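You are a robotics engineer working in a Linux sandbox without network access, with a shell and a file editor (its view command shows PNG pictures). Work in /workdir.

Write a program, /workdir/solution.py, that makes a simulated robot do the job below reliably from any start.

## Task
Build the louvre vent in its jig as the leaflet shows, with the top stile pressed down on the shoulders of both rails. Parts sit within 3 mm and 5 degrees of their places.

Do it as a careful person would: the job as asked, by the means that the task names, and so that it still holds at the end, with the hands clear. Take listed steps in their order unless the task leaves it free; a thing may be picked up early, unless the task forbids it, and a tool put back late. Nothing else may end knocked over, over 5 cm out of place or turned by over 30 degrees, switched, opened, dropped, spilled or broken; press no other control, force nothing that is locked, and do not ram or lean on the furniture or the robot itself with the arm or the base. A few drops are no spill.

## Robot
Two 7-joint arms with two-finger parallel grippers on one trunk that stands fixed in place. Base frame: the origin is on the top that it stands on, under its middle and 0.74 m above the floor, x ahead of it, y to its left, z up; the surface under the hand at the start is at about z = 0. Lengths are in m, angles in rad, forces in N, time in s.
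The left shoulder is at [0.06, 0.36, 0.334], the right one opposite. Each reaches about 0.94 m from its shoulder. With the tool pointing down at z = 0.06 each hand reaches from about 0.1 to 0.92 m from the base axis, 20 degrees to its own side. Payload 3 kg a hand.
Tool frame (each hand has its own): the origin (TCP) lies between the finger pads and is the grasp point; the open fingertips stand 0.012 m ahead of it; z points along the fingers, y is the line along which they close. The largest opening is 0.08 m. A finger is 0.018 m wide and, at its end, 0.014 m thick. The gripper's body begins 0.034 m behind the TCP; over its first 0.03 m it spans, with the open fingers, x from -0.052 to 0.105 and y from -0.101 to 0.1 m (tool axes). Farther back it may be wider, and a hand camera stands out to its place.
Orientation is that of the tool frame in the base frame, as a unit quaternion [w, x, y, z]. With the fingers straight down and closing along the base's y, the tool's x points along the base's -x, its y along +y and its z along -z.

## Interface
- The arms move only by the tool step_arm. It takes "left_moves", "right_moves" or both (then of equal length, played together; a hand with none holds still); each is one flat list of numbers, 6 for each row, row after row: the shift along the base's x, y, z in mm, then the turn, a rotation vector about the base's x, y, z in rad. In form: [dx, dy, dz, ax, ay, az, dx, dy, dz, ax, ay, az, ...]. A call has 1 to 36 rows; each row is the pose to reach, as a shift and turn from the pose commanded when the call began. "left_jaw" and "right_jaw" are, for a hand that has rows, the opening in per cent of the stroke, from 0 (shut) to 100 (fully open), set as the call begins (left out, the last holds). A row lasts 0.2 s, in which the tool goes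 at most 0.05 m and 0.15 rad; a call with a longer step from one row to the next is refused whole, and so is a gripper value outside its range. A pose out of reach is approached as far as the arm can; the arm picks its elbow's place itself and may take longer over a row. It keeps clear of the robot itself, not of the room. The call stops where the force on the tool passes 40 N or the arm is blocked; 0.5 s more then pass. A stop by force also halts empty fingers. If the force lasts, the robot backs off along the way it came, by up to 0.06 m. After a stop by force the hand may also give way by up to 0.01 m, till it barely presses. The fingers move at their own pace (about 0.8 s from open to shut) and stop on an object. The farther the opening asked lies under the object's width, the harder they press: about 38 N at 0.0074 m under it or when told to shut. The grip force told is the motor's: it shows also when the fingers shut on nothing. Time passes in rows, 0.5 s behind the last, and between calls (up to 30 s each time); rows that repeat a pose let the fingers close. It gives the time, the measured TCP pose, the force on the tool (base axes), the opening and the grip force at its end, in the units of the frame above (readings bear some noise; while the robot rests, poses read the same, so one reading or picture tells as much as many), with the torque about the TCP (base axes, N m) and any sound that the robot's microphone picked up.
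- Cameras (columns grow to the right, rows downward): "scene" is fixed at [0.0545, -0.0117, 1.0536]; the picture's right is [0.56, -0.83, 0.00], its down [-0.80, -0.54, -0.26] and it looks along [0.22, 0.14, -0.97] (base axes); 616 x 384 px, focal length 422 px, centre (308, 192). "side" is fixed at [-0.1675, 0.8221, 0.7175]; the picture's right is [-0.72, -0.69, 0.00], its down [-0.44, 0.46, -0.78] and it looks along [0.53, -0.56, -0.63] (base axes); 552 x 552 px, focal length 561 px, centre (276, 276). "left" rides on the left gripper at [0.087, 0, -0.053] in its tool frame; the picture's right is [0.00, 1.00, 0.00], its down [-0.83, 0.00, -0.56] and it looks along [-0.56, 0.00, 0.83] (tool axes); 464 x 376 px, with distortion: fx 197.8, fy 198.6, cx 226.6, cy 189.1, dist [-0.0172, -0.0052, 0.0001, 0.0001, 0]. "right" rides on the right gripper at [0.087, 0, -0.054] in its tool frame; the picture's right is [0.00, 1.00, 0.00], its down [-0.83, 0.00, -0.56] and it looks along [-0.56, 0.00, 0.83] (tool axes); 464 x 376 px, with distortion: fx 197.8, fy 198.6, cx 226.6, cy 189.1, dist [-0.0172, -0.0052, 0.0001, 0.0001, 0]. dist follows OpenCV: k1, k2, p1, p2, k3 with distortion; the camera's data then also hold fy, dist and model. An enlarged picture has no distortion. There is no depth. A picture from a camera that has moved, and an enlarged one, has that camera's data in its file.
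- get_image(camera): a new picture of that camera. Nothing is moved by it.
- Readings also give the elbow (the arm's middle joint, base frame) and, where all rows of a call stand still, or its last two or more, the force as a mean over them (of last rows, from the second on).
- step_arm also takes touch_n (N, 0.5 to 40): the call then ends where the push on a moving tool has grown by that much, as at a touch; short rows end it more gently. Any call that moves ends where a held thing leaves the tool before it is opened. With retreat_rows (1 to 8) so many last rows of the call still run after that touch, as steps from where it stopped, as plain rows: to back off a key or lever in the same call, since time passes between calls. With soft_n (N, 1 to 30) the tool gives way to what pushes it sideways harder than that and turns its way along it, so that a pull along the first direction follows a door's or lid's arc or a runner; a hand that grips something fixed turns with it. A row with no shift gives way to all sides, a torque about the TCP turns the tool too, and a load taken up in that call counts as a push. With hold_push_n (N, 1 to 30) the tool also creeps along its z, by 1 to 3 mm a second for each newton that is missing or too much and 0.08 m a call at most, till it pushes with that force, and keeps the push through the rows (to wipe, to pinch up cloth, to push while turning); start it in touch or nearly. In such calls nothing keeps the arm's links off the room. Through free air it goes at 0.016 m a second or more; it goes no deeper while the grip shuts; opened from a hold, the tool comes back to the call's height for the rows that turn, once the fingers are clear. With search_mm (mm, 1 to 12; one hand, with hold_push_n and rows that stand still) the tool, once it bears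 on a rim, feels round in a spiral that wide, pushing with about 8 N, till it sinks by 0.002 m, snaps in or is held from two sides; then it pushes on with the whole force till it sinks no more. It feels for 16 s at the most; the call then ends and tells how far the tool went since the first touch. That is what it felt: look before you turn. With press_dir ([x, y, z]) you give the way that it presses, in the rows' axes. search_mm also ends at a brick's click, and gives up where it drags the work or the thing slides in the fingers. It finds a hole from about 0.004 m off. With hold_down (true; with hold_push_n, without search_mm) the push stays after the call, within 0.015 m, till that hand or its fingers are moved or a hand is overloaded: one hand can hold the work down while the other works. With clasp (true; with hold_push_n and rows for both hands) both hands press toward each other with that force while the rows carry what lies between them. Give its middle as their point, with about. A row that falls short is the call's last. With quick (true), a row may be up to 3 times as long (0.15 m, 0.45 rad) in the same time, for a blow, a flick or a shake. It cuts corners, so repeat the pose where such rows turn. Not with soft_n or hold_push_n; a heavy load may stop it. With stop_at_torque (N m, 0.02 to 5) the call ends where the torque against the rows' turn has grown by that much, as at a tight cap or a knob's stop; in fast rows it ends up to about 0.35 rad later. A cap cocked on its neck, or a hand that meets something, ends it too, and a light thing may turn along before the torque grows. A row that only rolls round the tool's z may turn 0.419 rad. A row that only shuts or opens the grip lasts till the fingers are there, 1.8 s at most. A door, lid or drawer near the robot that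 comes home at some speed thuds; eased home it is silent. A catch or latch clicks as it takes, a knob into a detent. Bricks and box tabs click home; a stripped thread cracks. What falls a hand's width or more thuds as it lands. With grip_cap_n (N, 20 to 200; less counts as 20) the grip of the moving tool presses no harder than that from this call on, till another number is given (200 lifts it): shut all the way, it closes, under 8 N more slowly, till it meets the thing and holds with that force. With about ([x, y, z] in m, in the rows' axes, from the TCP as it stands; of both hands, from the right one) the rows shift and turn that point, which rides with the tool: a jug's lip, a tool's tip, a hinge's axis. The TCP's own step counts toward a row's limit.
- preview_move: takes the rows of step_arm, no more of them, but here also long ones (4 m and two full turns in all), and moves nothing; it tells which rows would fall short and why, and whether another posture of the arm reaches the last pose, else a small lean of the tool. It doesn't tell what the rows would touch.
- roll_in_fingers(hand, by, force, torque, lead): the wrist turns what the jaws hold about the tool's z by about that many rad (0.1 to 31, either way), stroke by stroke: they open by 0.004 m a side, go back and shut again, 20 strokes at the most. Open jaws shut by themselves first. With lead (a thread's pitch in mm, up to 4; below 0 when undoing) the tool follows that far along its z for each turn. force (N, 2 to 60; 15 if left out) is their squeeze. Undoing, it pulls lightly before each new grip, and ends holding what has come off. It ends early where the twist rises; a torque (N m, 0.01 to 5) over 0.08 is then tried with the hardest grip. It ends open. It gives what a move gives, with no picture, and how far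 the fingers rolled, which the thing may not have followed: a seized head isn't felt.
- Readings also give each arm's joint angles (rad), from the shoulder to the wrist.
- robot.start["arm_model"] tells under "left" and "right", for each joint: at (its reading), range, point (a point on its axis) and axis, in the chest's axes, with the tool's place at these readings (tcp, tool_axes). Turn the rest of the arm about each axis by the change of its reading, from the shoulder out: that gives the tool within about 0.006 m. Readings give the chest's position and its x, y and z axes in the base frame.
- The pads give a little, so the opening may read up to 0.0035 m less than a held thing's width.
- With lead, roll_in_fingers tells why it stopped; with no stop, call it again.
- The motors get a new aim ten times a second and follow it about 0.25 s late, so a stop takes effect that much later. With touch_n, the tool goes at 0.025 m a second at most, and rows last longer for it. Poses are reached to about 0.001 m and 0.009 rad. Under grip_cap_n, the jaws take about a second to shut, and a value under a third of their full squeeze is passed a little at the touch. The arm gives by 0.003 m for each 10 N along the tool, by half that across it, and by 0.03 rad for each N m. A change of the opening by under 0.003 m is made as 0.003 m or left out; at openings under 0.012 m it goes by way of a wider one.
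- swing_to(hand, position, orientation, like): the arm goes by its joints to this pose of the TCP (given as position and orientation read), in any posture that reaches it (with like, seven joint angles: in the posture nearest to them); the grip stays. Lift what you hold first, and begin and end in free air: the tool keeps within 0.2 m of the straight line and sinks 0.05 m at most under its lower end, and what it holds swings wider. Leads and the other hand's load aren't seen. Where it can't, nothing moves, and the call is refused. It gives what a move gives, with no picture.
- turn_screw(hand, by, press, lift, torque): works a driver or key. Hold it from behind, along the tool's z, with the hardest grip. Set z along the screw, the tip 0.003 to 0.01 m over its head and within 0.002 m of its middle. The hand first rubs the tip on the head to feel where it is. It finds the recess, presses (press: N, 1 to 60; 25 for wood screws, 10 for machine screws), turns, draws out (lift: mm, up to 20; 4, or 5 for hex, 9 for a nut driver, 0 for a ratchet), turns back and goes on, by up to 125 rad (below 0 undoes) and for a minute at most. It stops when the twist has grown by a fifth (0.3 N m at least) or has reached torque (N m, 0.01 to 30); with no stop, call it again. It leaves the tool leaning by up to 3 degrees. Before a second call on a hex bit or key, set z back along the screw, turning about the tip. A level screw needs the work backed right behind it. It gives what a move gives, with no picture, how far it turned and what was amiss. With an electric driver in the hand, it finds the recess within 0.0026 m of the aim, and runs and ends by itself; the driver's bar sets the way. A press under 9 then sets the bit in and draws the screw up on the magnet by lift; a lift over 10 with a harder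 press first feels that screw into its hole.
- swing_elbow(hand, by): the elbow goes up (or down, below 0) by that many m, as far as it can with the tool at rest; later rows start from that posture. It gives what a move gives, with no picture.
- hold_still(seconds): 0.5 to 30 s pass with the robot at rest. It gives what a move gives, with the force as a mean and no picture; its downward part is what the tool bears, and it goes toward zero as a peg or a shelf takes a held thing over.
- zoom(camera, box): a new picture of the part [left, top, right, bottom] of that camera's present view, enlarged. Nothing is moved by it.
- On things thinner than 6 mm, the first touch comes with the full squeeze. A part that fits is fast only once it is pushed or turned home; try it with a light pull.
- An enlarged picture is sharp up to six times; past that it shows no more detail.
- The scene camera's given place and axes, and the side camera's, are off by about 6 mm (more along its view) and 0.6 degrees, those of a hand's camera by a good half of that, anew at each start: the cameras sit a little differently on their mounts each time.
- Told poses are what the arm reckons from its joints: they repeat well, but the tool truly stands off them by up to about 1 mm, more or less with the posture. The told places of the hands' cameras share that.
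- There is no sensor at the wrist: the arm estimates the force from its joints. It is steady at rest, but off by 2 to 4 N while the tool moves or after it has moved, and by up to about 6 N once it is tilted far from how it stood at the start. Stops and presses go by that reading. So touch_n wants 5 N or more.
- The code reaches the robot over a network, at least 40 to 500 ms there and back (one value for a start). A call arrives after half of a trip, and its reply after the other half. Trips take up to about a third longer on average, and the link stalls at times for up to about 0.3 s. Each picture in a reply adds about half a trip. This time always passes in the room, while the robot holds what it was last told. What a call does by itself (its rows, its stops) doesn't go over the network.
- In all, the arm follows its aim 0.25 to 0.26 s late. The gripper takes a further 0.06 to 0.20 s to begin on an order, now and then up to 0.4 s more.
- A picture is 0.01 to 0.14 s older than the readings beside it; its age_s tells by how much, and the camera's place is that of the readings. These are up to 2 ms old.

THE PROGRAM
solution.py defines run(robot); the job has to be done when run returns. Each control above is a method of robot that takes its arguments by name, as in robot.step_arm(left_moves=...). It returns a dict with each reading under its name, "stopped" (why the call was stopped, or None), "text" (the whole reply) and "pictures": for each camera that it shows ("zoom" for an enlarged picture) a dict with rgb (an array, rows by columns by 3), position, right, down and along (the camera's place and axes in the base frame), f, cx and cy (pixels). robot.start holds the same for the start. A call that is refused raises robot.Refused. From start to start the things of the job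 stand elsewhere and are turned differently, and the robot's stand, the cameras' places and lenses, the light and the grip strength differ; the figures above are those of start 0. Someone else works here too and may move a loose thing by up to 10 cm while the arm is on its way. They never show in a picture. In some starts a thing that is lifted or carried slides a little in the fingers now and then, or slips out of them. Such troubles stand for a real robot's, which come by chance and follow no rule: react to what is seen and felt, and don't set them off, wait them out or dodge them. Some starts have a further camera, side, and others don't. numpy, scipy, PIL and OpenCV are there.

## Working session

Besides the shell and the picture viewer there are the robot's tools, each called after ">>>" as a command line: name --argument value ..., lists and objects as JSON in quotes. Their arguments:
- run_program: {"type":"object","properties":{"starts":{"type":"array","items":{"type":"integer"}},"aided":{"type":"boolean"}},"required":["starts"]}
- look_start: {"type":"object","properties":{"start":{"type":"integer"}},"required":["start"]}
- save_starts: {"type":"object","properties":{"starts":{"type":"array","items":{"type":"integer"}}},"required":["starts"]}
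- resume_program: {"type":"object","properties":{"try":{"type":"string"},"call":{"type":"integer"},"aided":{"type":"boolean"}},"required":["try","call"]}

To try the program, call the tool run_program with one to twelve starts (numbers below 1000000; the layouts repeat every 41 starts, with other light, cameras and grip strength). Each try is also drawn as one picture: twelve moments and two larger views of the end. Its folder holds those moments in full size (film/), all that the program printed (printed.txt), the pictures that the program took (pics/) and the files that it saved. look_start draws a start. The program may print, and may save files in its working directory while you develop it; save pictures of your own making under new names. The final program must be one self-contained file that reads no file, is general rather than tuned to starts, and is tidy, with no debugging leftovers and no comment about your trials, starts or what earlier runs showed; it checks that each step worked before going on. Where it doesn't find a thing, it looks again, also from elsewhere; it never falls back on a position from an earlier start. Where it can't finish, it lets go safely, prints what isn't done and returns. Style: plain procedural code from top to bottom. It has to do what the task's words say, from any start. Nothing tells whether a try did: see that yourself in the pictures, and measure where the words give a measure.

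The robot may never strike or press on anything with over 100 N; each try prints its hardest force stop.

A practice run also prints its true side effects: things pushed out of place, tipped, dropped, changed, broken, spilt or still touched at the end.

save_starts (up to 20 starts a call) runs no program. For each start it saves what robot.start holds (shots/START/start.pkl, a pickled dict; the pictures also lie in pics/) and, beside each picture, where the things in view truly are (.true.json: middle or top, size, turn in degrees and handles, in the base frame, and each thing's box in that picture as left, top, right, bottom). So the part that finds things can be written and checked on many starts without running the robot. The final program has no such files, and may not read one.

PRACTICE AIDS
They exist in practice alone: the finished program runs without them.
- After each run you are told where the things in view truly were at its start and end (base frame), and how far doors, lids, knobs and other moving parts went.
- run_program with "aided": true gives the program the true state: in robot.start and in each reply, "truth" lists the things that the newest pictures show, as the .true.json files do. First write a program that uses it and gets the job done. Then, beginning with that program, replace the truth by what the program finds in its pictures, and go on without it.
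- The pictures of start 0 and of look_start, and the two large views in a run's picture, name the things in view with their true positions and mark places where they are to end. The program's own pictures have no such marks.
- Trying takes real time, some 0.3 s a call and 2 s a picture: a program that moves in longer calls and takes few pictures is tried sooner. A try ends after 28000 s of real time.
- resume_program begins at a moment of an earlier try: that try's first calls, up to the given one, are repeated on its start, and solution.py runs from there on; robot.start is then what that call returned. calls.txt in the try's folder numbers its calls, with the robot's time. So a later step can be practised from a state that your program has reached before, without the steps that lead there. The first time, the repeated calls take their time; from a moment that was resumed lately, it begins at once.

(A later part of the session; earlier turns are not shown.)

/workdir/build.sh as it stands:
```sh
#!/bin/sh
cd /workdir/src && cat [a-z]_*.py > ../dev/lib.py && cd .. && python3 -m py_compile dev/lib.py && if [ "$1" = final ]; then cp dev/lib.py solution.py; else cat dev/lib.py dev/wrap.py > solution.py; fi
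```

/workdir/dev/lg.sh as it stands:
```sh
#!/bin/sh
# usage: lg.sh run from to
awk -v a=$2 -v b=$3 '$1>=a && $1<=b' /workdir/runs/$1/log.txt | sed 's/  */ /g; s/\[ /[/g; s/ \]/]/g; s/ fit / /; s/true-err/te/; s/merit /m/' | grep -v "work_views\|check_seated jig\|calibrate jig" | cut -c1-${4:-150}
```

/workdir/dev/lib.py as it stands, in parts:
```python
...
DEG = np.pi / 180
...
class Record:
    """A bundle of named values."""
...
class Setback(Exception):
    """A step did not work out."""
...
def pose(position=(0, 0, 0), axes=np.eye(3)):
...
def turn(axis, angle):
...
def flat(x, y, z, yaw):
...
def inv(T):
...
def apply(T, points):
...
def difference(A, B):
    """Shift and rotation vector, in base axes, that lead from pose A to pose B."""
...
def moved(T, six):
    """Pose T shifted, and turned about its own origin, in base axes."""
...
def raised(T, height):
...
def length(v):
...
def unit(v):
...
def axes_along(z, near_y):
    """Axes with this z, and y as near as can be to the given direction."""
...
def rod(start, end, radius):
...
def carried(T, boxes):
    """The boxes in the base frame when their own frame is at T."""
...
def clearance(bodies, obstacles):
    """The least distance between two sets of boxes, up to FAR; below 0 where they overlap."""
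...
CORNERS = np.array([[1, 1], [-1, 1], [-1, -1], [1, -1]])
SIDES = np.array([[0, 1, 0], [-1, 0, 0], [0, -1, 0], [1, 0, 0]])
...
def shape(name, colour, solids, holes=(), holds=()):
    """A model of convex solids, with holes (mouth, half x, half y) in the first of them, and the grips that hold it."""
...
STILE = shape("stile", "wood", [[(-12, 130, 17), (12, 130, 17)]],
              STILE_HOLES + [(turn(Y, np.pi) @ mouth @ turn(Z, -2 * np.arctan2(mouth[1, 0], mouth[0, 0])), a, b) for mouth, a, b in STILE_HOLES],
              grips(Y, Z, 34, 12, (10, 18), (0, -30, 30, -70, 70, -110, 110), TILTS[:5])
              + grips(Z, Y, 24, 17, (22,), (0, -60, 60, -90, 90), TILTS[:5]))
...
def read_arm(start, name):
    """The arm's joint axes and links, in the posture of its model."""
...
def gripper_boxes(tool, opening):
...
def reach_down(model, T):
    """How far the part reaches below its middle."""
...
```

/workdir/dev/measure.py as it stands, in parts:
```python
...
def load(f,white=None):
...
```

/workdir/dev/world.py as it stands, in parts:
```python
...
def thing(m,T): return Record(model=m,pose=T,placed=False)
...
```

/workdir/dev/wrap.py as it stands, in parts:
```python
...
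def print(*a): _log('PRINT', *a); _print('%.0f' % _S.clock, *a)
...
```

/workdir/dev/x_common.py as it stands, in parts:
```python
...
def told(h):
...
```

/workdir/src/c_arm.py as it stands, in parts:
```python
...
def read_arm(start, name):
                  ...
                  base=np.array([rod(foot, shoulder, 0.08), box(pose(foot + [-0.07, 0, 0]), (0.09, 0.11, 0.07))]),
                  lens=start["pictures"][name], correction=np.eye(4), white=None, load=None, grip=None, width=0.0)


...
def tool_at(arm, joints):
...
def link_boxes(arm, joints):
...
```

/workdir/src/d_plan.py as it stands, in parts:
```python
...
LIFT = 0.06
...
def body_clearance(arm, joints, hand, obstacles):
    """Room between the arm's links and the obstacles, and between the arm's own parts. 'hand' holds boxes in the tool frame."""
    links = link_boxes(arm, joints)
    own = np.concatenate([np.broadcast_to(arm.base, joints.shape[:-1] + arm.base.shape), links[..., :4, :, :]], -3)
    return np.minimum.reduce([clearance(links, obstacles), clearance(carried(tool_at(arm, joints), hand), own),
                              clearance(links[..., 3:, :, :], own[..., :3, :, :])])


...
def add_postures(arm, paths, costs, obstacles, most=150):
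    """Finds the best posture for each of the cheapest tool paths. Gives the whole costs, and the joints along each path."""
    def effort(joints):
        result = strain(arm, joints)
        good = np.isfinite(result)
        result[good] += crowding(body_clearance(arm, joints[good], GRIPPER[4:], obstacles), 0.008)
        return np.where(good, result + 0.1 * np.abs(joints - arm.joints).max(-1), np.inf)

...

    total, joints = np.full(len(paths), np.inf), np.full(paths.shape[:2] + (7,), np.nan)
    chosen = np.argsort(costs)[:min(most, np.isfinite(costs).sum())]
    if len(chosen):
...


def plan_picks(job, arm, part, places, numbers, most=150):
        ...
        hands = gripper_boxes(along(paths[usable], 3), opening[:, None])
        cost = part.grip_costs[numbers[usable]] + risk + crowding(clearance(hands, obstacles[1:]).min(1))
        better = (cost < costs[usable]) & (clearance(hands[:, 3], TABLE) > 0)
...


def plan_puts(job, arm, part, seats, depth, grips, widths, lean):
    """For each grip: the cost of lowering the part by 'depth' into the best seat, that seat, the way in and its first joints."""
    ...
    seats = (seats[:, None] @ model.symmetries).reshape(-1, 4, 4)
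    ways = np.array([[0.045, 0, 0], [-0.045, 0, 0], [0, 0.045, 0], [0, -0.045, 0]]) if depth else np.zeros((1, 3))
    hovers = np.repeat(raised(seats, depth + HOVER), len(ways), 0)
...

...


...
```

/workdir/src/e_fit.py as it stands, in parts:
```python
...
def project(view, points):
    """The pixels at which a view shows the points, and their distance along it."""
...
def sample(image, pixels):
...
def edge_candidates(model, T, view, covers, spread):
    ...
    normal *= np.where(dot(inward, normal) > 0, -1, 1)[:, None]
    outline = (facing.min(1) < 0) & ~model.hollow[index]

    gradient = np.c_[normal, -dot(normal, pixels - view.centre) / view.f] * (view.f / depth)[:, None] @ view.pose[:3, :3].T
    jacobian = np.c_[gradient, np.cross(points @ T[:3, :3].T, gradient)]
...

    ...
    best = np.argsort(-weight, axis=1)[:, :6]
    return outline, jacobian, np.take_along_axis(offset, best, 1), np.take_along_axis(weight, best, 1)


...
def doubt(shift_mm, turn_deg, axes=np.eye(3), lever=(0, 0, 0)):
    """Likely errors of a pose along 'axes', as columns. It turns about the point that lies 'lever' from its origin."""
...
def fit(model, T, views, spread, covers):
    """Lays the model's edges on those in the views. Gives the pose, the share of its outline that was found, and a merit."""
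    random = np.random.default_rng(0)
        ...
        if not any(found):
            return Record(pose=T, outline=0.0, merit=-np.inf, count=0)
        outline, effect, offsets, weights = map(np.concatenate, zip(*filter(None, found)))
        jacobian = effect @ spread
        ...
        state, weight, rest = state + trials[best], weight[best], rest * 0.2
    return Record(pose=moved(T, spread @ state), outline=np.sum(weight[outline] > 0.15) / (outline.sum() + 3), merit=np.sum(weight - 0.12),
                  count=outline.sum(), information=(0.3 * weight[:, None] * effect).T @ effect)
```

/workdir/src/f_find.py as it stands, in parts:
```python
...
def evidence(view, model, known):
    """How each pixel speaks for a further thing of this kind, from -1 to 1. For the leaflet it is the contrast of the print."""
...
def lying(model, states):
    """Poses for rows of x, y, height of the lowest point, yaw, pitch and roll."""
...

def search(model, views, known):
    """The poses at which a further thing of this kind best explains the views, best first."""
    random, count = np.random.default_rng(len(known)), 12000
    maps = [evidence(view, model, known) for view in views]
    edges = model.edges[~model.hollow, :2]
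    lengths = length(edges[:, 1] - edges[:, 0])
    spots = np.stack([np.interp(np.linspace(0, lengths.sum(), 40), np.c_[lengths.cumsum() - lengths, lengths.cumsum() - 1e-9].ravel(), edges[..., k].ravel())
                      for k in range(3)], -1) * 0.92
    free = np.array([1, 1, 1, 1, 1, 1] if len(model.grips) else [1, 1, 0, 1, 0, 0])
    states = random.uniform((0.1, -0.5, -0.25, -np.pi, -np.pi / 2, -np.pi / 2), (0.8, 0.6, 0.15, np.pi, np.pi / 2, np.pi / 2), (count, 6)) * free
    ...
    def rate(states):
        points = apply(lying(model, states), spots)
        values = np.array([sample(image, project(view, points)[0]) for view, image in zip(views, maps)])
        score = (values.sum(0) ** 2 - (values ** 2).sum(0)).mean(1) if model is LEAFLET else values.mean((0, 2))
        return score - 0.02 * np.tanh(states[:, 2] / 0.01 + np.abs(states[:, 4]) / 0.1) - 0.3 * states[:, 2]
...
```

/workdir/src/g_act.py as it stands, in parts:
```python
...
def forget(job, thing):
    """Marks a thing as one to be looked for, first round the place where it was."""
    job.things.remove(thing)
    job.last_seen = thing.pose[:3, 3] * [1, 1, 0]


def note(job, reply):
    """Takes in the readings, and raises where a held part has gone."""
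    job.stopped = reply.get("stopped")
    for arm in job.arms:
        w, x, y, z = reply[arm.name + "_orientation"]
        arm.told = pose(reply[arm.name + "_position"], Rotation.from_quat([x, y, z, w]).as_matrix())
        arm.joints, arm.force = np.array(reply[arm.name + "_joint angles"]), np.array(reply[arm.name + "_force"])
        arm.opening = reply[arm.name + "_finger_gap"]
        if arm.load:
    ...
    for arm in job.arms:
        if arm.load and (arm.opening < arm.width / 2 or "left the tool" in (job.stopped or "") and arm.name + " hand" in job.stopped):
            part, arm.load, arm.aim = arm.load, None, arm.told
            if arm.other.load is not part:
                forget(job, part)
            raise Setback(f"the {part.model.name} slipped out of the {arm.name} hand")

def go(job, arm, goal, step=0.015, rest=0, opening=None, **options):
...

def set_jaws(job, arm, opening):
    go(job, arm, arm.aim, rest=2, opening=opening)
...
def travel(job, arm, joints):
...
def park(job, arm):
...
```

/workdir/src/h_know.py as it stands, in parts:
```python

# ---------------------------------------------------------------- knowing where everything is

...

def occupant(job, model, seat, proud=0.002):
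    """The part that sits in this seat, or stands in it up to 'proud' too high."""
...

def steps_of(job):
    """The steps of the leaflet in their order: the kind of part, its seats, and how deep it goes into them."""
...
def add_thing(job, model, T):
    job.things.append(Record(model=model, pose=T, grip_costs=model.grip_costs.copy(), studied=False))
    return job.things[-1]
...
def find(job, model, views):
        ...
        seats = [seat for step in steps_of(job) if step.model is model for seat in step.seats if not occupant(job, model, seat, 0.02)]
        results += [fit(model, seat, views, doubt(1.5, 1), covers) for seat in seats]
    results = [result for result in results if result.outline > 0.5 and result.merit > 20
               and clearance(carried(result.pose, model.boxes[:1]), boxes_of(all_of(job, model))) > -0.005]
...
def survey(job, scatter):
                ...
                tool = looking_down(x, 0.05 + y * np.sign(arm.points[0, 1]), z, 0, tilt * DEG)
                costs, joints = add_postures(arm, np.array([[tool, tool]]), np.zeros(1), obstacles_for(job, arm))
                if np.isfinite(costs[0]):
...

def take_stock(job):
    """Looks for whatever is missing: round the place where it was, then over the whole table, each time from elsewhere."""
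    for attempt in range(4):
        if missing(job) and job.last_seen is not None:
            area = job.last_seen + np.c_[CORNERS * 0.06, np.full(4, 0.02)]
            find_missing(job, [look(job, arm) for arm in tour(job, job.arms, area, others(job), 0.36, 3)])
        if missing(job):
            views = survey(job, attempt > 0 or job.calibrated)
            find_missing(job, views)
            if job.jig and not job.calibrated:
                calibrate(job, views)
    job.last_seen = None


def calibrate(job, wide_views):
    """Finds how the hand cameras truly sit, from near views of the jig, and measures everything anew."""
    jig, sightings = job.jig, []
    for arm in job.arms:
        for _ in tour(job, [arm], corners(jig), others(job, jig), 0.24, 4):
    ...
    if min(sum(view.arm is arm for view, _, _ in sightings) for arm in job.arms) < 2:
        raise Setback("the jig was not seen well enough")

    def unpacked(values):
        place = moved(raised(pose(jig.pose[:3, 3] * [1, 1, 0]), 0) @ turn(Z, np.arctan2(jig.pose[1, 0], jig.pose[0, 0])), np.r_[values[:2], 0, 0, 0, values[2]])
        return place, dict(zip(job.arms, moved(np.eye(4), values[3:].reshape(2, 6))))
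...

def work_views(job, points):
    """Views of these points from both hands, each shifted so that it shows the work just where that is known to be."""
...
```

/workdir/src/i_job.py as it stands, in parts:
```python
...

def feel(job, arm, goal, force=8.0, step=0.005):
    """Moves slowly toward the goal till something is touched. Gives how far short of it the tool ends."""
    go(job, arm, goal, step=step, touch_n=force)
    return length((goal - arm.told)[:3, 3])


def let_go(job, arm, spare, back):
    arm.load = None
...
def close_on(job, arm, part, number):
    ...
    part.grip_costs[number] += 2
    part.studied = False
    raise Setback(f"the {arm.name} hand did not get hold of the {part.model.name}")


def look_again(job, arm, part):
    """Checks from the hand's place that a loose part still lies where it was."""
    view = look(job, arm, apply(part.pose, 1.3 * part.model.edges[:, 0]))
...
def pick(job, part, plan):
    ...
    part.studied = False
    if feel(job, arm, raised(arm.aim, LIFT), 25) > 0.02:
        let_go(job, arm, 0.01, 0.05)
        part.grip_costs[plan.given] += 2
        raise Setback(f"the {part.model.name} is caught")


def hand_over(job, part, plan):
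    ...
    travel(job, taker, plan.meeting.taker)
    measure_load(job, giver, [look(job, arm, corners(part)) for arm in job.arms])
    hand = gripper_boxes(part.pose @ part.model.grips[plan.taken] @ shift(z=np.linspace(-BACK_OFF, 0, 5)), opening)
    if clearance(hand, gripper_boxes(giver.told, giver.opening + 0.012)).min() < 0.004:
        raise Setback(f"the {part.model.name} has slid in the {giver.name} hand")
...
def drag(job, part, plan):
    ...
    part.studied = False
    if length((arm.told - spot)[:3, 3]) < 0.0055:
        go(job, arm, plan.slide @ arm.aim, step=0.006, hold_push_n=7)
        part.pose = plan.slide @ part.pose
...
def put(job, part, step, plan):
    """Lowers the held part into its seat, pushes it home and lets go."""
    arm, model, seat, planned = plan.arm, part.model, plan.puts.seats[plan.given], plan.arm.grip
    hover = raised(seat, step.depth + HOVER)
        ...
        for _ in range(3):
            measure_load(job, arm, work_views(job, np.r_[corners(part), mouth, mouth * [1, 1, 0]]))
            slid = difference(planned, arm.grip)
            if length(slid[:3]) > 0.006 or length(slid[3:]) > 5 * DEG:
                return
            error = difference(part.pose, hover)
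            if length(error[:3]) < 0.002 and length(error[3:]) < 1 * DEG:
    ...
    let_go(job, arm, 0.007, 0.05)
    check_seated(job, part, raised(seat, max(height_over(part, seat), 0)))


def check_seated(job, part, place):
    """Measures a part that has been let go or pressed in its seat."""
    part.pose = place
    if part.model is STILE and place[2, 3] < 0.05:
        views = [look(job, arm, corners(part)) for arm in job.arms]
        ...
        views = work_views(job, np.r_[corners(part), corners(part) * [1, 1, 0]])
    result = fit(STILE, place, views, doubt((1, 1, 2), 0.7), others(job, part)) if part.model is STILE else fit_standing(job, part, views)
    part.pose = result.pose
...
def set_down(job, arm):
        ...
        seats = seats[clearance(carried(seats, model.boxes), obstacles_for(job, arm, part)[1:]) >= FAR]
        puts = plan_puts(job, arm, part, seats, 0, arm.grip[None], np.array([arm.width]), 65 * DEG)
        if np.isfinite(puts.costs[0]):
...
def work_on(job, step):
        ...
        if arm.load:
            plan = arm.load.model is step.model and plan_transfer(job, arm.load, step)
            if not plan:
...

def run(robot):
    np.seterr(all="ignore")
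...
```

```bash
cd /workdir && dev/lg.sh 017_start33 0 2000 190; echo; dev/lg.sh 017_start20 0 2000 170 | grep -v "measure_load\|check_seated\|look_again"
```

```text
 2.9 survey False
 27.2 found (29 s) missing ['leaflet']
 96.3 found (24 s) slat rack [410. -200. 0.]; slat [368. -147. 86.]; slat [451. -149. 85.]; slat [452. -250. 85.]; slat [368. -253. 85.]; slat [367. -200. 85.]; slat [451. -199. 85.]; rail s
 96.3 calibrated jig [334.9 100.2 0.] [array([2.7, 1.5, 0.6, -1.2, 1.7, 0.6]), array([0.1, -0.6, 4.2, -2.4, 3.7, -0.2])]
 96.3 survey True
 151.2 found (7 s) leaflet [667. 36. 133.] missing []
 151.2 study stile
 164.7 measure stile f009 out 0.99 m348 [415.3 44. 12.1] up [-0. -0. 1.] te [0.3 -1. 0.1]
 164.7 pick right stile at [415.3 44. 12.1] grip [0. 0. 14.] z[0. 0. -1.] y[0. 1. 0.] cost 1.8
 173.7 look_again stile f010 out 0.97 n 103 m149 d [0. -0.1 -0.1] [0.1 0. 0.] te [0.3 -1.1 0.]
 179.1 feel right F 8.0 short 10.2 at [415.3 44. 36.2] force [0.9 -3.9 1.4] load 
 182.3 PRINT the right hand did not get hold of the stile
 182.3 study stile
 187.7 measure stile f011 out 0.65 m151 [424.5 43.9 12.1] up [0. -0. -1.] te [9.5 -75.1 0.1]
 187.7 pick left stile at [424.5 43.9 12.1] grip [-70. 0. -6.] z[0. 0. 1.] y[0. 1. 0.] cost 8.2
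 206.1 look_again stile f012 out 0.49 n 86 m30 d [-0.4 0.8 0.2] [0. 0. -0.1] te [9.2 -74.4 0.3]
 206.1 PRINT the stile is not where it was
 222.3 found (4 s) stile [415. 118. 13.] missing []
 222.3 study stile
 233.2 measure stile f013 out 0.99 m363 [415. 118.6 12.2] up [-0. 0. 1.] te [-0. -0.4 0.2]
 233.2 pick right stile at [415. 118.6 12.2] grip [0. 0. 14.] z[0. 0. -1.] y[0. 1. 0.] cost 1.9
 241.8 look_again stile f014 out 0.97 n 103 m149 d [0.1 -0.4 -0.2] [0. 0. 0.1] te [0. -0.8 0.]
 252.6 put right the bottom stile cost 0.6
 256.4 measure_load stile f016 out 0.98 n 161 m220 d [0.2 -0. -0.2] [-0.1 -0. -0.2] te [-0.3 -0.5 -0.1]
 260.9 measure_load stile f017 out 0.98 n 158 m213 d [-0.5 0.1 0.2] [-0.2 0. -0.4] te [-0. -0.9 -0.1]
 266.3 feel right F 18 short 13.7 at [335.2 99.1 42.6] force [-0.7 -3.6 3.1] load [334.7 99.5 28.6]
 269.3 feel right F 18 short 13.0 at [335.3 99.1 41.9] force [0. -2.8 0.1] load [334.8 99.5 27.9]
 273.7 check_seated stile f020 out 0.97 n 205 m278 d [0.2 -0.3 -4.3] [0. 0.1 0.1] te [0.1 -0.1 -0.4]
 273.7 pick right slat at [367.6 -147. 85.6] grip [0. 0. 71.] z[0. 0. -1.] y[-1. 0. 0.] cost 1.0
 281.3 look_again slat f021 out 0.96 n 137 m118 d [0.5 0.8 -1.5] [-0.4 -0.3 -0.] te [0.1 -0.1 -0.8]
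 290.7 STOP stopped in row 6 (right hand): the held thing left the tool; the commanded pose is now the measured one
 290.7 PRINT the slat slipped out of the right hand
 299.1 found (0 s) slat [368. -146. 85.] missing []
 299.1 pick right slat at [368.1 -146.1 85.] grip [0. 0. 71.] z[0. 0. -1.] y[-1. 0. 0.] cost 1.0
 306.5 look_again slat f022 out 0.96 n 139 m123 d [-0.4 0.3 -0.8] [0. -0.5 -0.2] te [0.7 0.2 -0.9]
 317.1 put right slat 1 cost 0.7
 321.1 measure_load slat f023 out 0.98 n 173 m141 d [-0. -1.2 0.7] [-0.2 0. -0.] te [0. -0.7 0.1]
 324.9 measure_load slat f024 out 0.97 n 189 m135 d [-0.1 -0.2 0.8] [-0.1 -0. -0.] te [-0.7 -0.8 -0.3]
 332.0 feel right F 18 short 10.0 at [336.5 176.2 161.4] force [1.3 -0.9 1.2] load [335.5 175.4 91.6]
 336.4 check_seated slat f025 out 0.97 n 254 m184 d [-0.7 -0.3 -0.9] [0.1 -0.2 -0.5] te [0.4 0.6 -0.3]
 336.4 pick right slat at [450.8 -149.1 85.1] grip [0. 0. 71.] z[0. 0. -1.] y[-1. 0. 0.] cost 1.2
 345.5 look_again slat f026 out 0.98 n 119 m113 d [1.2 0.1 -1.5] [0.4 0.7 0.] te [-0. 1. -1.4]
 356.0 put right slat 2 cost 0.9
 360.5 measure_load slat f027 out 0.97 n 154 m116 d [-0.5 -0.1 0.3] [0. -0. -0.] te [-1. -0.5 -1.3]
 364.4 measure_load slat f028 out 0.94 n 121 m82 d [0.1 0.3 -0.2] [0.4 -0. -0.] te [-0.6 -0.7 -1.5]
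 371.3 feel right F 18 short 8.3 at [336.2 146.4 160.5] force [-0.3 -4.9 17.2] load [336.2 146.3 89.7]
 376.4 feel right F 12 short 8.6 at [334.5 145.3 202.2] force [-0.3 -1. 0.1] load 
 376.4 check_seated slat f029 out 0.96 n 143 m91 d [0.5 0.4 -1.4] [-0.7 0.9 -0.4] te [-0.4 -0.7 -1.8]
 376.4 pick left slat at [367.4 -199.8 85.] grip [0. 0. 71.] z[0. 0. -1.] y[1. 0. 0.] cost 1.3
 392.1 look_again slat f030 out 0.96 n 135 m102 d [0.8 0.3 -1.6] [-0.8 0. -0.1] te [0.2 -1.5 -1.6]
 403.7 put left slat 3 cost 1.0
 407.6 measure_load slat f031 out 0.97 n 169 m125 d [0.8 0.7 0.6] [-0.4 0.1 -0.] te [0.2 0.5 -0.9]
 411.4 measure_load slat f032 out 0.94 n 152 m89 d [0.4 1.2 0.1] [0.6 -0.2 -0.] te [-0.3 1.1 0.]
 418.4 feel left F 18 short 8.7 at [334.5 112.8 160.6] force [0.4 -1.3 1.3] load [335.6 114.6 90.3]
 423.0 check_seated slat f033 out 0.93 n 165 m103 d [-0.3 -0.3 -1.7] [0.6 -0.3 -0.4] te [-0.3 0.6 -2.1]
 423.0 pick left slat at [450.9 -198.8 85.1] grip [0. 0. 71.] z[0. 0. -1.] y[1. 0. 0.] cost 1.1
 432.1 look_again slat f034 out 0.98 n 137 m113 d [0.9 -0.5 -1.6] [-0.2 0.7 -0.2] te [-0.1 -1.3 -1.5]
 442.6 put left slat 4 cost 0.9
 445.7 STOP stopped (left hand): the held thing left the tool; the commanded pose is now the measured one
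 445.7 PRINT the slat slipped out of the left hand
 458.1 found (2 s) slat [455. -93. 24.] missing []
 458.1 study slat
 467.6 measure slat f035 out 0.97 m170 [455.7 -91.2 25.3] up [0.2 0.9 0.3] te [0.7 0.8 0.3]
 467.6 pick right slat at [455.7 -91.2 25.3] grip [0. 3. 0.] z[0. -1. 0.] y[-1. 0. 0.] cost 6.7
 482.6 look_again slat f036 out 0.96 n 80 m70 d [-0.6 -1.3 -0.2] [-0. 0. 0.] te [0.1 -0.5 0.1]
 493.4 hand_over right slat grip [0. 0. -71.] z[0. 0. 1.] y[-1. 0. 0.] cost 6.2
 508.7 measure_load slat f037 out 0.61 n 259 m80 d [-4.5 1.2 -5.1] [-3.6 -4.7 2.8] te [27.7 -40.2 -33.2]
 508.7 measure_load slat f038 out 0.61 n 234 m69 d [1. -7. -11.6] [-3.6 -4.7 2.8] te [33.3 -48.4 -39.7]
 514.0 feel left F 8.0 short 42.4 at [393.4 -251.9 247.9] force [0.3 0.4 -1.5] load 
 516.8 PRINT the left hand did not get hold of the slat
 516.8 hand_over right slat grip [0. 0. -71.] z[0. 0. 1.] y[1. 0. 0.] cost 5.8
 533.6 measure_load slat f039 out 0.50 n 336 m61 d [-0.6 -0.9 2.3] [-1.2 -0.1 -0.2] te [8.8 -58.3 -38.2]
 533.6 measure_load slat f040 out 0.49 n 335 m61 d [-1. 1.4 4.1] [-1.5 -0.2 -0.2] te [8.4 -56. -36.4]
 533.6 PRINT the slat in the right hand was not seen well enough
 533.6 hand_over right slat grip [0. 0. -71.] z[0. 0. 1.] y[1. 0. 0.] cost 5.5
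 550.5 measure_load slat f041 out 0.15 n 265 m-17 d [-0.4 3.2 -1.1] [1.5 0.8 0.4] te [42. -11.4 -49.5]
 550.5 measure_load slat f042 out 0.19 n 264 m-11 d [-2.7 5.3 -6.8] [1.6 1.3 0.3] te [39.7 -9.3 -55.2]
 550.5 PRINT the slat in the right hand was not seen well enough
 560.6 PRINT ['slat 4', 'slat 5', 'slat 6', 'the rails', 'the top stile']
 560.6 PRINT cpu 127 s real 896 s calls 232

 2.5 survey False
 25.2 found (31 s) missing []
 94.4 found (28 s) slat rack [410. -302. -0.]; slat [367. -248. 85.]; slat [451. -250. 84.]; slat [367. -300. 84.]; slat [453. -352. 85.]; slat [452. -300. 85.]; slat [36
 94.4 calibrated jig [335.2 -0.4 0.] [array([2.3, -3.7, 3.3, 1.8, 4. , -2.5]), array([1.5, 2.5, -0.6, 3.2, 4.9, -0.6])]
 94.4 study stile
 130.2 measure stile f009 out 0.98 m315 [415.7 20.2 12.1] up [-0. 0. 1.] te [-0.3 -0.8 0.1]
 130.2 pick right stile at [415.7 20.2 12.1] grip [0. 0. 14.] z[0. 0. -1.] y[0. 1. 0.] cost 1.8
 147.6 put right the bottom stile cost 0.7
 160.2 feel right F 18 short 8.9 at [335.2 0.6 38.1] force [0.4 -0.1 0.7] load [335.2 -0. 23.9]
 164.4 pick left slat at [367.2 -248.1 84.8] grip [0. 0. 71.] z[0. 0. -1.] y[-1. 0. 0.] cost 1.1
 188.1 STOP stopped in row 6 (left hand): the held thing left the tool; the commanded pose is now the measured one
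 188.1 PRINT the slat slipped out of the left hand
 203.1 found (0 s) slat [368. -249. 85.] missing []
 203.1 pick left slat at [367.6 -248.7 84.9] grip [0. 0. 71.] z[0. 0. -1.] y[-1. 0. 0.] cost 1.1
 226.9 put left slat 1 cost 0.8
 240.6 feel left F 18 short 8.7 at [334.4 74.3 160.2] force [1.8 -1.2 2.5] load [335.7 74.5 90.3]
 244.8 pick left slat at [450.7 -250.5 84.5] grip [0. 0. 71.] z[0. 0. -1.] y[-1. 0. 0.] cost 1.0
 262.4 put left slat 2 cost 0.9
 276.8 feel left F 18 short 8.9 at [334.4 43.7 160.1] force [1.4 -2.2 0.8] load [335.8 44.5 90.6]
 281.0 pick left slat at [367.2 -300.4 84.4] grip [0. 0. 71.] z[0. 0. -1.] y[-1. 0. 0.] cost 1.1
 298.9 put left slat 3 cost 0.8
 311.7 feel left F 18 short 20.7 at [333.9 12.5 174.] force [1.9 -1.9 3.3] load [336.1 14.5 102.5]
 315.9 press slat proud 10.4
 324.6 feel left F 15 short 16.0 at [335.8 15.1 182.7] force [0.8 -2.1 2.] load 
 327.0 pick left slat at [451.7 -299.6 84.8] grip [0. 0. 71.] z[0. 0. -1.] y[-1. 0. 0.] cost 1.0
 345.6 put left slat 4 cost 0.9
 359.8 feel left F 18 short 9.1 at [334.5 -16.4 159.9] force [2.1 -1.9 0.2] load [335.3 -15.3 90.8]
 364.0 pick left slat at [368.1 -354.7 84.9] grip [0. 0. 71.] z[0. 0. -1.] y[-1. 0. 0.] cost 1.4
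 382.3 put left slat 5 cost 1.0
 396.7 feel left F 18 short 8.7 at [333.4 -46.9 159.4] force [1.5 -1.6 0.8] load [335.1 -44.9 90.5]
 400.9 pick right slat at [452.6 -351.5 84.6] grip [0. 0. 71.] z[0. 0. -1.] y[1. 0. 0.] cost 1.3
 422.8 put right slat 6 cost 0.9
 437.1 feel right F 18 short 8.8 at [334.9 -74.4 161.2] force [0.7 -0.7 0.1] load [335.5 -74.3 90.5]
 441.3 study rail
 449.0 measure rail f043 out 0.98 m367 [452.4 140.5 16.2] up [-0. 1. -0.] te [0.4 -0.5 -0.8]
 449.0 pick left rail at [452.4 140.5 16.2] grip [0. 11. 20.] z[0. -1. 0.] y[-1. 0. 0.] cost 6.5
 470.6 hand_over left rail grip [0. 0. -69.] z[0. 0. 1.] y[0. -1. 0.] cost 5.6
 498.8 put right the rails cost 0.3
 512.3 feel right F 18 short 9.8 at [335.2 111.8 160.2] force [0.1 -0.9 1.3] load [336.1 112.3 91.4]
 516.6 study rail
 524.3 measure rail f049 out 0.99 m244 [282.9 275.5 16.4] up [-0. 1. 0.] te [0.9 -0.5 -0.6]
 524.3 pick right rail at [282.9 275.5 16.4] grip [0. 1. 0.] z[0. -1. 0.] y[1. 0. 0.] cost 6.3
 543.4 hand_over right rail grip [0. -5. 71.] z[0. 0. -1.] y[1. 0. 0.] cost 5.9
 571.7 put left the rails cost 1.0
 590.6 feel left F 18 short 8.8 at [330.2 -112.4 161.5] force [1.3 -1.1 1.3] load [334.9 -112.2 90.6]
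 595.0 study stile
 601.8 measure stile f055 out 0.84 m342 [525.6 24.8 12.1] up [-0. -0. 1.] te [0.6 -0.2 0.1]
 601.8 pick right stile at [525.6 24.8 12.1] grip [0. 0. 15.9] z[0.3 0. -1.] y[0. -1. 0.] cost 3.4
 626.0 put right the top stile cost 1.2
 640.4 feel right F 18 short 9.5 at [336. 0.1 174.3] force [-0.3 -0.7 2.1] load [335.7 -0. 158.2]
 649.2 PRINT []
 649.2 PRINT cpu 132 s real 1059 s calls 305
```

```bash
cd /workdir && cp -r src src_v17 && python3 - <<'EOF'
import re
def sub(f, a, b, n=1):
    s = open('src/' + f).read()
    assert s.count(a) >= 1, (f, a)
    assert n == 0 or s.count(a) == n, (f, a, s.count(a))
    open('src/' + f, 'w').write(s.replace(a, b))

# keep-out round the bases
sub('c_arm.py', "                  lens=start", "                  keep_out=rod(foot, shoulder, 0.095), lens=start")
sub('d_plan.py', '''    links = link_boxes(arm, joints)
    own = np.concatenate([np.broadcast_to(arm.base, joints.shape[:-1] + arm.base.shape), links[..., :4, :, :]], -3)
    return np.minimum.reduce([clearance(links, obstacles), clearance(carried(tool_at(arm, joints), hand), own),
                              clearance(links[..., 3:, :, :], own[..., :3, :, :])])
''', '''    links, hand = link_boxes(arm, joints), carried(tool_at(arm, joints), hand)
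    own = np.concatenate([np.broadcast_to(arm.base, joints.shape[:-1] + arm.base.shape), links[..., :4, :, :]], -3)
    return np.minimum.reduce([clearance(links, obstacles), clearance(links[..., 3:, :, :], own[..., :3, :, :]),
                              clearance(hand, own), clearance(hand, np.array([arm.keep_out, arm.other.keep_out]))])
''')
# variety
for f in ('d_plan.py', 'h_know.py'):
    sub(f, 'add_postures(arm, ', 'add_postures(job, arm, ', 0)
sub('d_plan.py', '''    """Finds the best posture for each of the cheapest tool paths. Gives the whole costs, and the joints along each path."""
''', '''    """Finds the best posture for each of the cheapest tool paths. Gives the whole costs, and the joints along each path.

    The longer a step has been tried in vain, the more chance is mixed into the costs, so that other ways get their turn.
    """
''')
sub('d_plan.py', '''    total, joints = np.full(len(paths), np.inf), np.full(paths.shape[:2] + (7,), np.nan)
''', '''    costs = costs + np.clip(job.tries - 4, 0, 5) * job.random.random(len(costs))
    total, joints = np.full(len(paths), np.inf), np.full(paths.shape[:2] + (7,), np.nan)
''')
sub('d_plan.py', 'part.grip_costs', 'model.grip_costs', 0)
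sub('h_know.py', 'grip_costs=model.grip_costs.copy(), studied=False', 'studied=False, setbacks=0')

# ends
sub('e_fit.py', '''    outline = (facing.min(1) < 0) & ~model.hollow[index]
''', '''    outline = (facing.min(1) < 0) & ~model.hollow[index]
    ends = outline & (np.abs(unit(edges[:, 1] - edges[:, 0])[:, model.half.argmax()]) < 0.5)
''')
sub('e_fit.py', 'return outline, jacobian,', 'return outline, ends, jacobian,')
sub('e_fit.py', 'outline, effect, offsets, weights = map', 'outline, ends, effect, offsets, weights = map')
sub('e_fit.py', 'outline=0.0, merit', 'outline=0.0, ends=0.0, merit')
sub('e_fit.py', '''    return Record(pose=moved(T, spread @ state), outline=np.sum(weight[outline] > 0.15) / (outline.sum() + 3), merit=np.sum(weight - 0.12),
                  count=outline.sum(), information=(0.3 * weight[:, None] * effect).T @ effect)
''', '''    return Record(pose=moved(T, spread @ state), merit=np.sum(weight - 0.12), information=(0.3 * weight[:, None] * effect).T @ effect,
                  outline=np.sum(weight[outline] > 0.15) / (outline.sum() + 3), count=outline.sum(),
                  ends=(np.sum(weight[ends] > 0.15) + 2) / (ends.sum() + 3))
''')
sub('e_fit.py', 'Gives the pose, the share of its outline that was found, and a merit.', 'Gives the pose, a merit, and the shares of its outline and ends that were found.')

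# search: rating shared with the in-hand search
sub('f_find.py', '''def search(model, views, known):
    """The poses at which a further thing of this kind best explains the views, best first."""
    random, count = np.random.default_rng(len(known)), 12000
    maps = [evidence(view, model, known) for view in views]
    edges = model.edges[~model.hollow, :2]
    lengths = length(edges[:, 1] - edges[:, 0])
    spots = np.stack([np.interp(np.linspace(0, lengths.sum(), 40), np.c_[lengths.cumsum() - lengths, lengths.cumsum() - 1e-9].ravel(), edges[..., k].ravel())
                      for k in range(3)], -1) * 0.92
''', '''def skin(model):
    """Points spread evenly just inside the model's edges."""
    edges = model.edges[~model.hollow, :2]
    lengths = length(edges[:, 1] - edges[:, 0])
    marks = np.c_[lengths.cumsum() - lengths, lengths.cumsum() - 1e-9].ravel()
    return 0.92 * np.stack([np.interp(np.linspace(0, lengths.sum(), 40), marks, edges[..., k].ravel()) for k in range(3)], -1)


def seen_at(views, maps, points):
    """What each view's map holds where it shows the points."""
    return np.array([sample(image, project(view, points)[0]) for view, image in zip(views, maps)])


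def search(model, views, known):
    """The poses at which a further thing of this kind best explains the views, best first."""
    random, count = np.random.default_rng(len(known)), 12000
    maps, spots = [evidence(view, model, known) for view in views], skin(model)
''')
sub('f_find.py', '''        points = apply(lying(model, states), spots)
        values = np.array([sample(image, project(view, points)[0]) for view, image in zip(views, maps)])
''', '''        values = seen_at(views, maps, apply(lying(model, states), spots))
''')

# note
sub('g_act.py', '''    job.stopped = reply.get("stopped")
    for arm in job.arms:
        w, x''', '''    job.stopped = reply.get("stopped")
    if "left the tool" in (job.stopped or ""):
        name = "right" if "right" in job.stopped else "left"
        reply = job.robot.step_arm(**{name + "_moves": [0.0] * 24, name + "_jaw": 0})
    for arm in job.arms:
        w, x''')
sub('g_act.py', '''if arm.load and (arm.opening < arm.width / 2 or "left the tool" in (job.stopped or "") and arm.name + " hand" in job.stopped):''', '''if arm.load and arm.opening < 0.4 * arm.width:''')
EOF
grep -n "grip_costs" src/*
```

```text
src/b_kit.py:65:    model.grips, model.widths, model.grip_costs = [np.array([hold[k] for hold in holds]) for k in range(3)]
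src/d_plan.py:82:        cost = model.grip_costs[numbers[usable]] + risk + crowding(clearance(hands, obstacles[1:]).min(1))
src/d_plan.py:159:        costs = picks[arm].costs[given, None] + puts[arm.other].costs[taken] + model.grip_costs[taken] + 2 * crowding(clearance(hands[0][:, None], hands[1]), 0.012)
src/d_plan.py:181:    from_above = np.argsort(model.grip_costs + 12 * (part.pose @ model.grips)[:, 2, 2])[:12]
src/i_job.py:30:    part.grip_costs[number] += 2
src/i_job.py:59:        part.grip_costs[plan.given] += 2
```

```bash
cd /workdir && python3 - <<'EOF'
def sub(f, a, b, n=1):
    s = open('src/' + f).read()
    assert s.count(a) >= 1, (f, a)
    assert n == 0 or s.count(a) == n, (f, a, s.count(a))
    open('src/' + f, 'w').write(s.replace(a, b))
def cut(f, a, b, new):
    s = open('src/' + f).read()
    i = s.index(a); j = s.index(b, i) if b else len(s)
    open('src/' + f, 'w').write(s[:i] + new + s[j:])

cut('e_fit.py', '    return Record(pose=moved(T, spread @ state), merit', None, '''    seen = weight > 0.15
    ends_share = (seen[ends].sum() + 2) / (ends.sum() + 3)
    return Record(pose=moved(T, spread @ state), merit=np.sum(weight - 0.12), information=(0.3 * weight[:, None] * effect).T @ effect,
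                  outline=min(seen[outline].sum() / (outline.sum() + 3), ends_share + 0.3), count=outline.sum(), ends=ends_share)
''')

sub('g_act.py', '''    job.last_seen = thing.pose[:3, 3] * [1, 1, 0]
''', '''    job.last_seen, job.searches = thing.pose[:3, 3] * [1, 1, 0], 0
''')

cut('h_know.py', 'def occupant(', 'def steps_of', '''def top_of(model, T):
    return T[2, 3] + reach_down(model, T)


def occupant(job, model, seat, proud=0.002):
    """The part that sits in this seat, or stands in it up to 'proud' too high."""
    for part in all_of(job, model):
        errors = difference(seat @ model.symmetries, part.pose)
        if (length(errors[0, :2]) < 0.005 and -0.004 < top_of(model, part.pose) - top_of(model, seat) < proud
                and length(errors[:, 3:]).min() < 5 * DEG and not any(arm.load is part for arm in job.arms)):
            return part
    return None


''')
sub('h_know.py', '''        results += [fit(model, seat, views, doubt(1.5, 1), covers) for seat in seats]
''', '''        results += [fit(model, raised(seat, proud), views, doubt((1.5, 1.5, 3), 1), covers) for seat in seats for proud in (0, 0.011, 0.022)]
''')
cut('h_know.py', 'def take_stock', 'def calibrate', '''def take_stock(job):
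    """Looks for whatever is missing: round the place where it was, then over the whole table, each time from elsewhere."""
    while (missing(job) or not job.calibrated) and job.searches < 5:
        job.searches += 1
        for arm in job.arms:
            if arm.told[2, 3] < 0.22:
                feel(job, arm, raised(arm.aim, 0.22 - arm.told[2, 3]), 15)
        if job.last_seen is not None:
            area = job.last_seen + np.c_[CORNERS * 0.06, np.full(4, 0.02)]
            find_missing(job, [look(job, arm) for arm in tour(job, job.arms, area, others(job), 0.36, 3)])
        if missing(job):
            views = survey(job, job.searches > 1 or job.calibrated)
            find_missing(job, views)
            if job.jig and not job.calibrated:
                calibrate(job, views)


''')
sub('h_know.py', '''        raise Setback("the jig was not seen well enough")
''', '''        job.things, job.jig = [], None
        raise Setback("the jig was not seen well enough")
''')
sub('h_know.py', "moved(raised(pose(jig.pose[:3, 3] * [1, 1, 0]), 0) @ turn(Z, np.arctan2(jig.pose[1, 0], jig.pose[0, 0])), np.r_[values[:2], 0, 0, 0, values[2]])",
    "flat(*(jig.pose[:2, 3] + values[:2]), 0, np.arctan2(jig.pose[1, 0], jig.pose[0, 0]) + values[2])")
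cut('h_know.py', 'def work_views', None, '''def work_views(job, points, without=None):
    """Views of these points from both hands, each shifted so that it shows the jig and its stile just where they are known to be."""
    views = [look(job, arm, points) for arm in job.arms]
    for view, mark in itertools.product(views, (job.jig, occupant(job, STILE, raised(job.jig.pose, 0.024)))):
        if mark and mark is not without:
            seen = fit(mark.model, mark.pose, [view], doubt(0.8, 0.02), others(job, mark))
            if seen.merit > 15:
                view.pose = mark.pose @ inv(seen.pose) @ view.pose
    return views


def measure_load(job, arm, mouth=None):
    """Finds how the part sits in the fingers, and to the mouth of its seat. The pads hold it square, but it may slide and turn between them."""
    part, model, grip = arm.load, arm.load.model, arm.grip
    closing, lengthwise = np.round(grip[:3, 1]), np.eye(3)[model.half.argmax()]
    pad_axes = axes_along(np.cross(lengthwise, closing), closing)
    squared = arm.told @ inv(pose(grip[:3, 3] * (1 - np.abs(closing)), axes_along(grip[:3, 2] * (1 - np.abs(closing)), closing)))

    def play(T, scale):
        return doubt((2 * scale, 1, 2 * scale), (0.1, 2 * scale, 0.6), T[:3, :3] @ pad_axes, (arm.told - T)[:3, 3])

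    def measured_near(T):
        part.pose = T
        views = [look(job, each, corners(part)) for each in job.arms] if mouth is None else work_views(job, np.r_[corners(part), mouth])
        return fit(model, T, views, play(T, 1), others(job, part))

    result = measured_near(squared)
    if result.outline < 0.75:
        views = [look(job, each) for each in job.arms]
        maps = [evidence(view, model, [thing for thing in job.things if thing is not part]) for view in views]
        along_pads, across_pads, angles = job.random.normal(size=(3, 6000)) * job.random.uniform(0.2, 1, 6000) * [[0.05], [0.01], [0.5]]
        slid = arm.told @ turn(Y, angles) @ inv(arm.told) @ squared @ pose(np.c_[along_pads, across_pads] @ pad_axes[:, ::2].T)
        likely = slid[np.argsort(-seen_at(views, maps, apply(slid, skin(model))).mean((0, 2)))[[0, 1, 2, 4, 8, 16]]]
        results = [fit(model, T, views, play(T, 2.5), others(job, part)) for T in [squared, *likely]]
        result = measured_near(max(results, key=lambda result: result.merit).pose)
    if result.outline < 0.55:
        raise Setback(f"the {model.name} in the {arm.name} hand was not seen well enough")
    part.pose, arm.grip = result.pose, inv(result.pose) @ arm.told
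    change = difference(grip, arm.grip)
    return length(change[:3]) < 0.006 and length(change[3:]) < 5 * DEG
''')

# feel moves to the acting section
cut('i_job.py', 'def feel(', 'def let_go', '')
sub('g_act.py', '''def set_jaws(''', '''def feel(job, arm, goal, force=8.0, step=0.005):
    """Moves slowly toward the goal till something is touched. Gives how far short of it the tool ends."""
    go(job, arm, goal, step=step, touch_n=force)
    return length((goal - arm.told)[:3, 3])


def set_jaws(''')
sub('i_job.py', '''    part.grip_costs[number] += 2
    part.studied = False
    raise Setback(f"the {arm.name} hand did not get''', '''    if arm.other.load is not part:
        forget(job, part)
    raise Setback(f"the {arm.name} hand did not get''')
sub('i_job.py', '''    part.studied = False
    if feel(job, arm, raised(arm.aim, LIFT), 25) > 0.02:
        let_go(job, arm, 0.01, 0.05)
        part.grip_costs[plan.given] += 2
        raise Setback(f"the {part.model.name} is caught")
''', '''    if feel(job, arm, raised(arm.aim, LIFT), 25) > 0.02:
        let_go(job, arm, 0.01, 0.05)
        forget(job, part)
        raise Setback(f"the {part.model.name} did not come up")
    measure_load(job, arm)
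''')
sub('i_job.py', '''    measure_load(job, giver, [look(job, arm, corners(part)) for arm in job.arms])
    hand =''', '''    as_planned = measure_load(job, giver)
    hand =''')
sub('i_job.py', '''    if clearance(hand, gripper_boxes(giver''', '''    if not as_planned or clearance(hand, gripper_boxes(giver''')
sub('i_job.py', "hold_push_n=7)", "hold_push_n=7, press_dir=[0, 0, -1])")
sub('i_job.py', '''    part.studied = False
    if length((arm.told - spot)''', '''    if length((arm.told - spot)''')
sub('i_job.py', "arm, model, seat, planned = plan.arm, part.model, plan.puts.seats[plan.given], plan.arm.grip", "arm, model, seat = plan.arm, part.model, plan.puts.seats[plan.given]")
sub('i_job.py', '''            measure_load(job, arm, work_views(job, np.r_[corners(part), mouth, mouth * [1, 1, 0]]))
            slid = difference(planned, arm.grip)
            if length(slid[:3]) > 0.006 or length(slid[3:]) > 5 * DEG:
                return
''', '''            if not measure_load(job, arm, np.r_[mouth, mouth * [1, 1, 0]]):
                raise Setback(f"the {model.name} has slid in the {arm.name} hand")
''')
sub('i_job.py', '''    check_seated(job, part, raised(seat, max(height_over(part, seat), 0)))
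''', '''    check_seated(job, part, raised(seat, max(height_over(part, seat), 0)))
    if step.name == "the top stile":
        press(job, part, seat)
''')
cut('i_job.py', '''    if part.model is STILE and place[2, 3] < 0.05''', '    result = fit(STILE', '''    views = work_views(job, np.r_[corners(part), corners(part) * [1, 1, 0]], part)
''')
cut('i_job.py', '''        puts = plan_puts(job, arm, part, seats, 0''', '# ------', '''        puts = plan_puts(job, arm, part, seats, 0.05, arm.grip[None], np.array([arm.width]), 65 * DEG)
        if np.isfinite(puts.costs[0]):
            park(job, arm.other)
            travel(job, arm, puts.joints[0])
            feel(job, arm, raised(puts.seats[0], 0.03) @ arm.grip, 6)
            break
    feel(job, arm, raised(arm.aim, -arm.aim[2, 3]), 6)
    let_go(job, arm, 0.012, 0.05)
    forget(job, part)


''')
sub('i_job.py', "plan = arm.load.model is step.model and plan_transfer", "plan = arm.load.model is step.model and arm.load.setbacks < 4 and plan_transfer")
cut('i_job.py', 'def run(robot)', None, '''def build(job):
    """Works through the steps till all are done, or one has been tried in vain for too long."""
    fewest_empty = np.inf
    while job.tries < 30:
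        job.tries += 1
        try:
            if not any(arm.load for arm in job.arms):
                take_stock(job)
            steps = open_steps(job) if job.calibrated else []
            if not steps:
                return
            empty = sum(len(step.seats) for step in steps)
            if empty < fewest_empty:
                fewest_empty, job.tries = empty, 0
            work_on(job, steps[0])
        except (Setback, job.robot.Refused) as trouble:
            print(trouble)
            for arm in job.arms:
                if arm.load:
                    arm.load.setbacks += 1


def finish(job):
    """Lays down what the hands still hold, takes them clear and tells what is not done."""
    for arm in job.arms * 3:
        try:
            if arm.load:
                set_down(job, arm)
            park(job, arm)
        except (Setback, job.robot.Refused) as trouble:
            print(trouble)
    undone = [step.name for step in open_steps(job)] if job.calibrated else ["everything, as the jig was not found"]
    print("Not done: " + ", ".join(undone) if undone else "The vent is built.")


def run(robot):
    np.seterr(all="ignore")
    arms = [read_arm(robot.start, name) for name in ("left", "right")]
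    arms[0].other, arms[1].other = arms[1], arms[0]
    job = Record(robot=robot, arms=arms, things=[], jig=None, calibrated=False, last_seen=None, searches=0, tries=0, random=np.random.default_rng(0))
    note(job, robot.start)
    for arm in arms:
        arm.aim = arm.told
        go(job, arm, raised(arm.aim, 0.4 - arm.aim[2, 3]), step=0.04)
    build(job)
    finish(job)
''')
sub('d_plan.py', "np.array([[0.045, 0, 0], [-0.045, 0, 0], [0, 0.045, 0], [0, -0.045, 0]]) if depth else np.zeros((1, 3))", "0.045 * SIDES")
EOF
./build.sh && sed -n 1,75p src/i_job.py && cat dev/t_find.py && ls shots | tr '\n' ' '
```

```text
# ---------------------------------------------------------------- handling parts

def let_go(job, arm, spare, back):
    arm.load = None
    set_jaws(job, arm, arm.width + spare)
    feel(job, arm, arm.aim @ shift(z=-back), 12)


def close_on(job, arm, part, number):
    """Takes hold of the part, which lies before the open fingers, with its grip of this number."""
    grip, width = part.model.grips[number], part.model.widths[number]
    goal, start = part.pose @ grip, arm.aim
    feel(job, arm, goal @ shift(z=0.015 - BACK_OFF))
    if feel(job, arm, goal) < 0.004:
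        opening = arm.opening
        go(job, arm, arm.aim, rest=4, opening=0)
        if -0.005 < arm.opening - width < 0.003:
            arm.load, arm.grip, arm.width = part, grip @ inv(goal) @ arm.told, width
            return
        set_jaws(job, arm, opening)
    feel(job, arm, start, 15)
    if arm.other.load is not part:
        forget(job, part)
    raise Setback(f"the {arm.name} hand did not get hold of the {part.model.name}")


def look_again(job, arm, part):
    """Checks from the hand's place that a loose part still lies where it was."""
    view = look(job, arm, apply(part.pose, 1.3 * part.model.edges[:, 0]))
    standing = abs(part.pose[2, part.model.half.argmax()]) > 0.95
    result = fit_standing(job, part, [view]) if standing else fit(part.model, part.pose, [view], doubt((4, 4, 1), (0.5, 0.5, 2)), others(job, part))
    if result.count > 20 and result.outline < 0.55:
        forget(job, part)
        raise Setback(f"the {part.model.name} is not where it was")
    change, part.pose = difference(part.pose, result.pose), result.pose
    if length(change[:3]) > 0.005 or length(change[3:]) > 5 * DEG:
        part.studied = False
        raise Setback(f"the {part.model.name} has shifted")


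def pick(job, part, plan):
    arm = plan.arm
    park(job, arm.other)
    set_jaws(job, arm, plan.picks.openings[plan.given])
    travel(job, arm, plan.picks.joints[plan.given])
    look_again(job, arm, part)
    close_on(job, arm, part, plan.given)
    if feel(job, arm, raised(arm.aim, LIFT), 25) > 0.02:
        let_go(job, arm, 0.01, 0.05)
        forget(job, part)
        raise Setback(f"the {part.model.name} did not come up")
    measure_load(job, arm)


def hand_over(job, part, plan):
    giver, taker = plan.arm, plan.arm.other
    park(job, taker)
    travel(job, giver, plan.meeting.giver)
    opening = part.model.widths[plan.taken] + 0.024
    set_jaws(job, taker, opening)
    travel(job, taker, plan.meeting.taker)
    as_planned = measure_load(job, giver)
    hand = gripper_boxes(part.pose @ part.model.grips[plan.taken] @ shift(z=np.linspace(-BACK_OFF, 0, 5)), opening)
    if not as_planned or clearance(hand, gripper_boxes(giver.told, giver.opening + 0.012)).min() < 0.004:
        raise Setback(f"the {part.model.name} has slid in the {giver.name} hand")
    close_on(job, taker, part, plan.taken)
    let_go(job, giver, 0.012, BACK_OFF)
    park(job, giver)


def drag(job, part, plan):
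    """Draws a lying part along the table with shut fingertips."""
    arm = plan.arm
import sys,pickle,time
from world import *
np.seterr(all='ignore'); np.set_printoptions(precision=1,suppress=True,linewidth=200)
def err(m,T,truth):
    best=None
    for t in truth:
        if t.model is m:
            P=t.pose@(turn(Y,np.pi/2) if m is RAIL and 0 else np.eye(4))
            d=(T[:3,3]-P[:3,3])*1000
            if best is None or length(d)<length(best): best=d
    return best
for s in sys.argv[1:]:
    views=[Record(**v) for v in pickle.load(open(f'/workdir/runs/012_start{s}/views.pkl','rb'))]
    truth=true_things(int(s)); job=Record(things=[])
    print('start',s)
    for m in (JIG,RACK,STAND,LEAFLET,STILE,STILE,RAIL,RAIL):
        t0=time.time(); C=search(m,views,job.things); t1=time.time()
        R=[measure(m,T,views,boxes_of(job.things),1.5) for T in C]
        k=int(np.argmax([r.merit for r in R])); r=R[k]
        print('  %-12s'%m.name,k,'search err',err(m,C[k],truth),'fit err',err(m,r.pose,truth),'zaxis',r.pose[2,:3],' '.join('%.2f/%.0f'%(r.outline,r.merit) for r in R),'t %.1f %.1f'%(t1-t0,time.time()-t1))
        job.things.append(thing(m,r.pose))
        if m is RACK: job.things+=[t for t in truth if t.model is SLAT]
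0 1 10 11 12 13 14 15 16 17 18 19 2 20 21 22 23 24 25 26 27 28 29 3 30 31 32 33 34 35 36 37 38 39 4 5 6 7 8 9 
```

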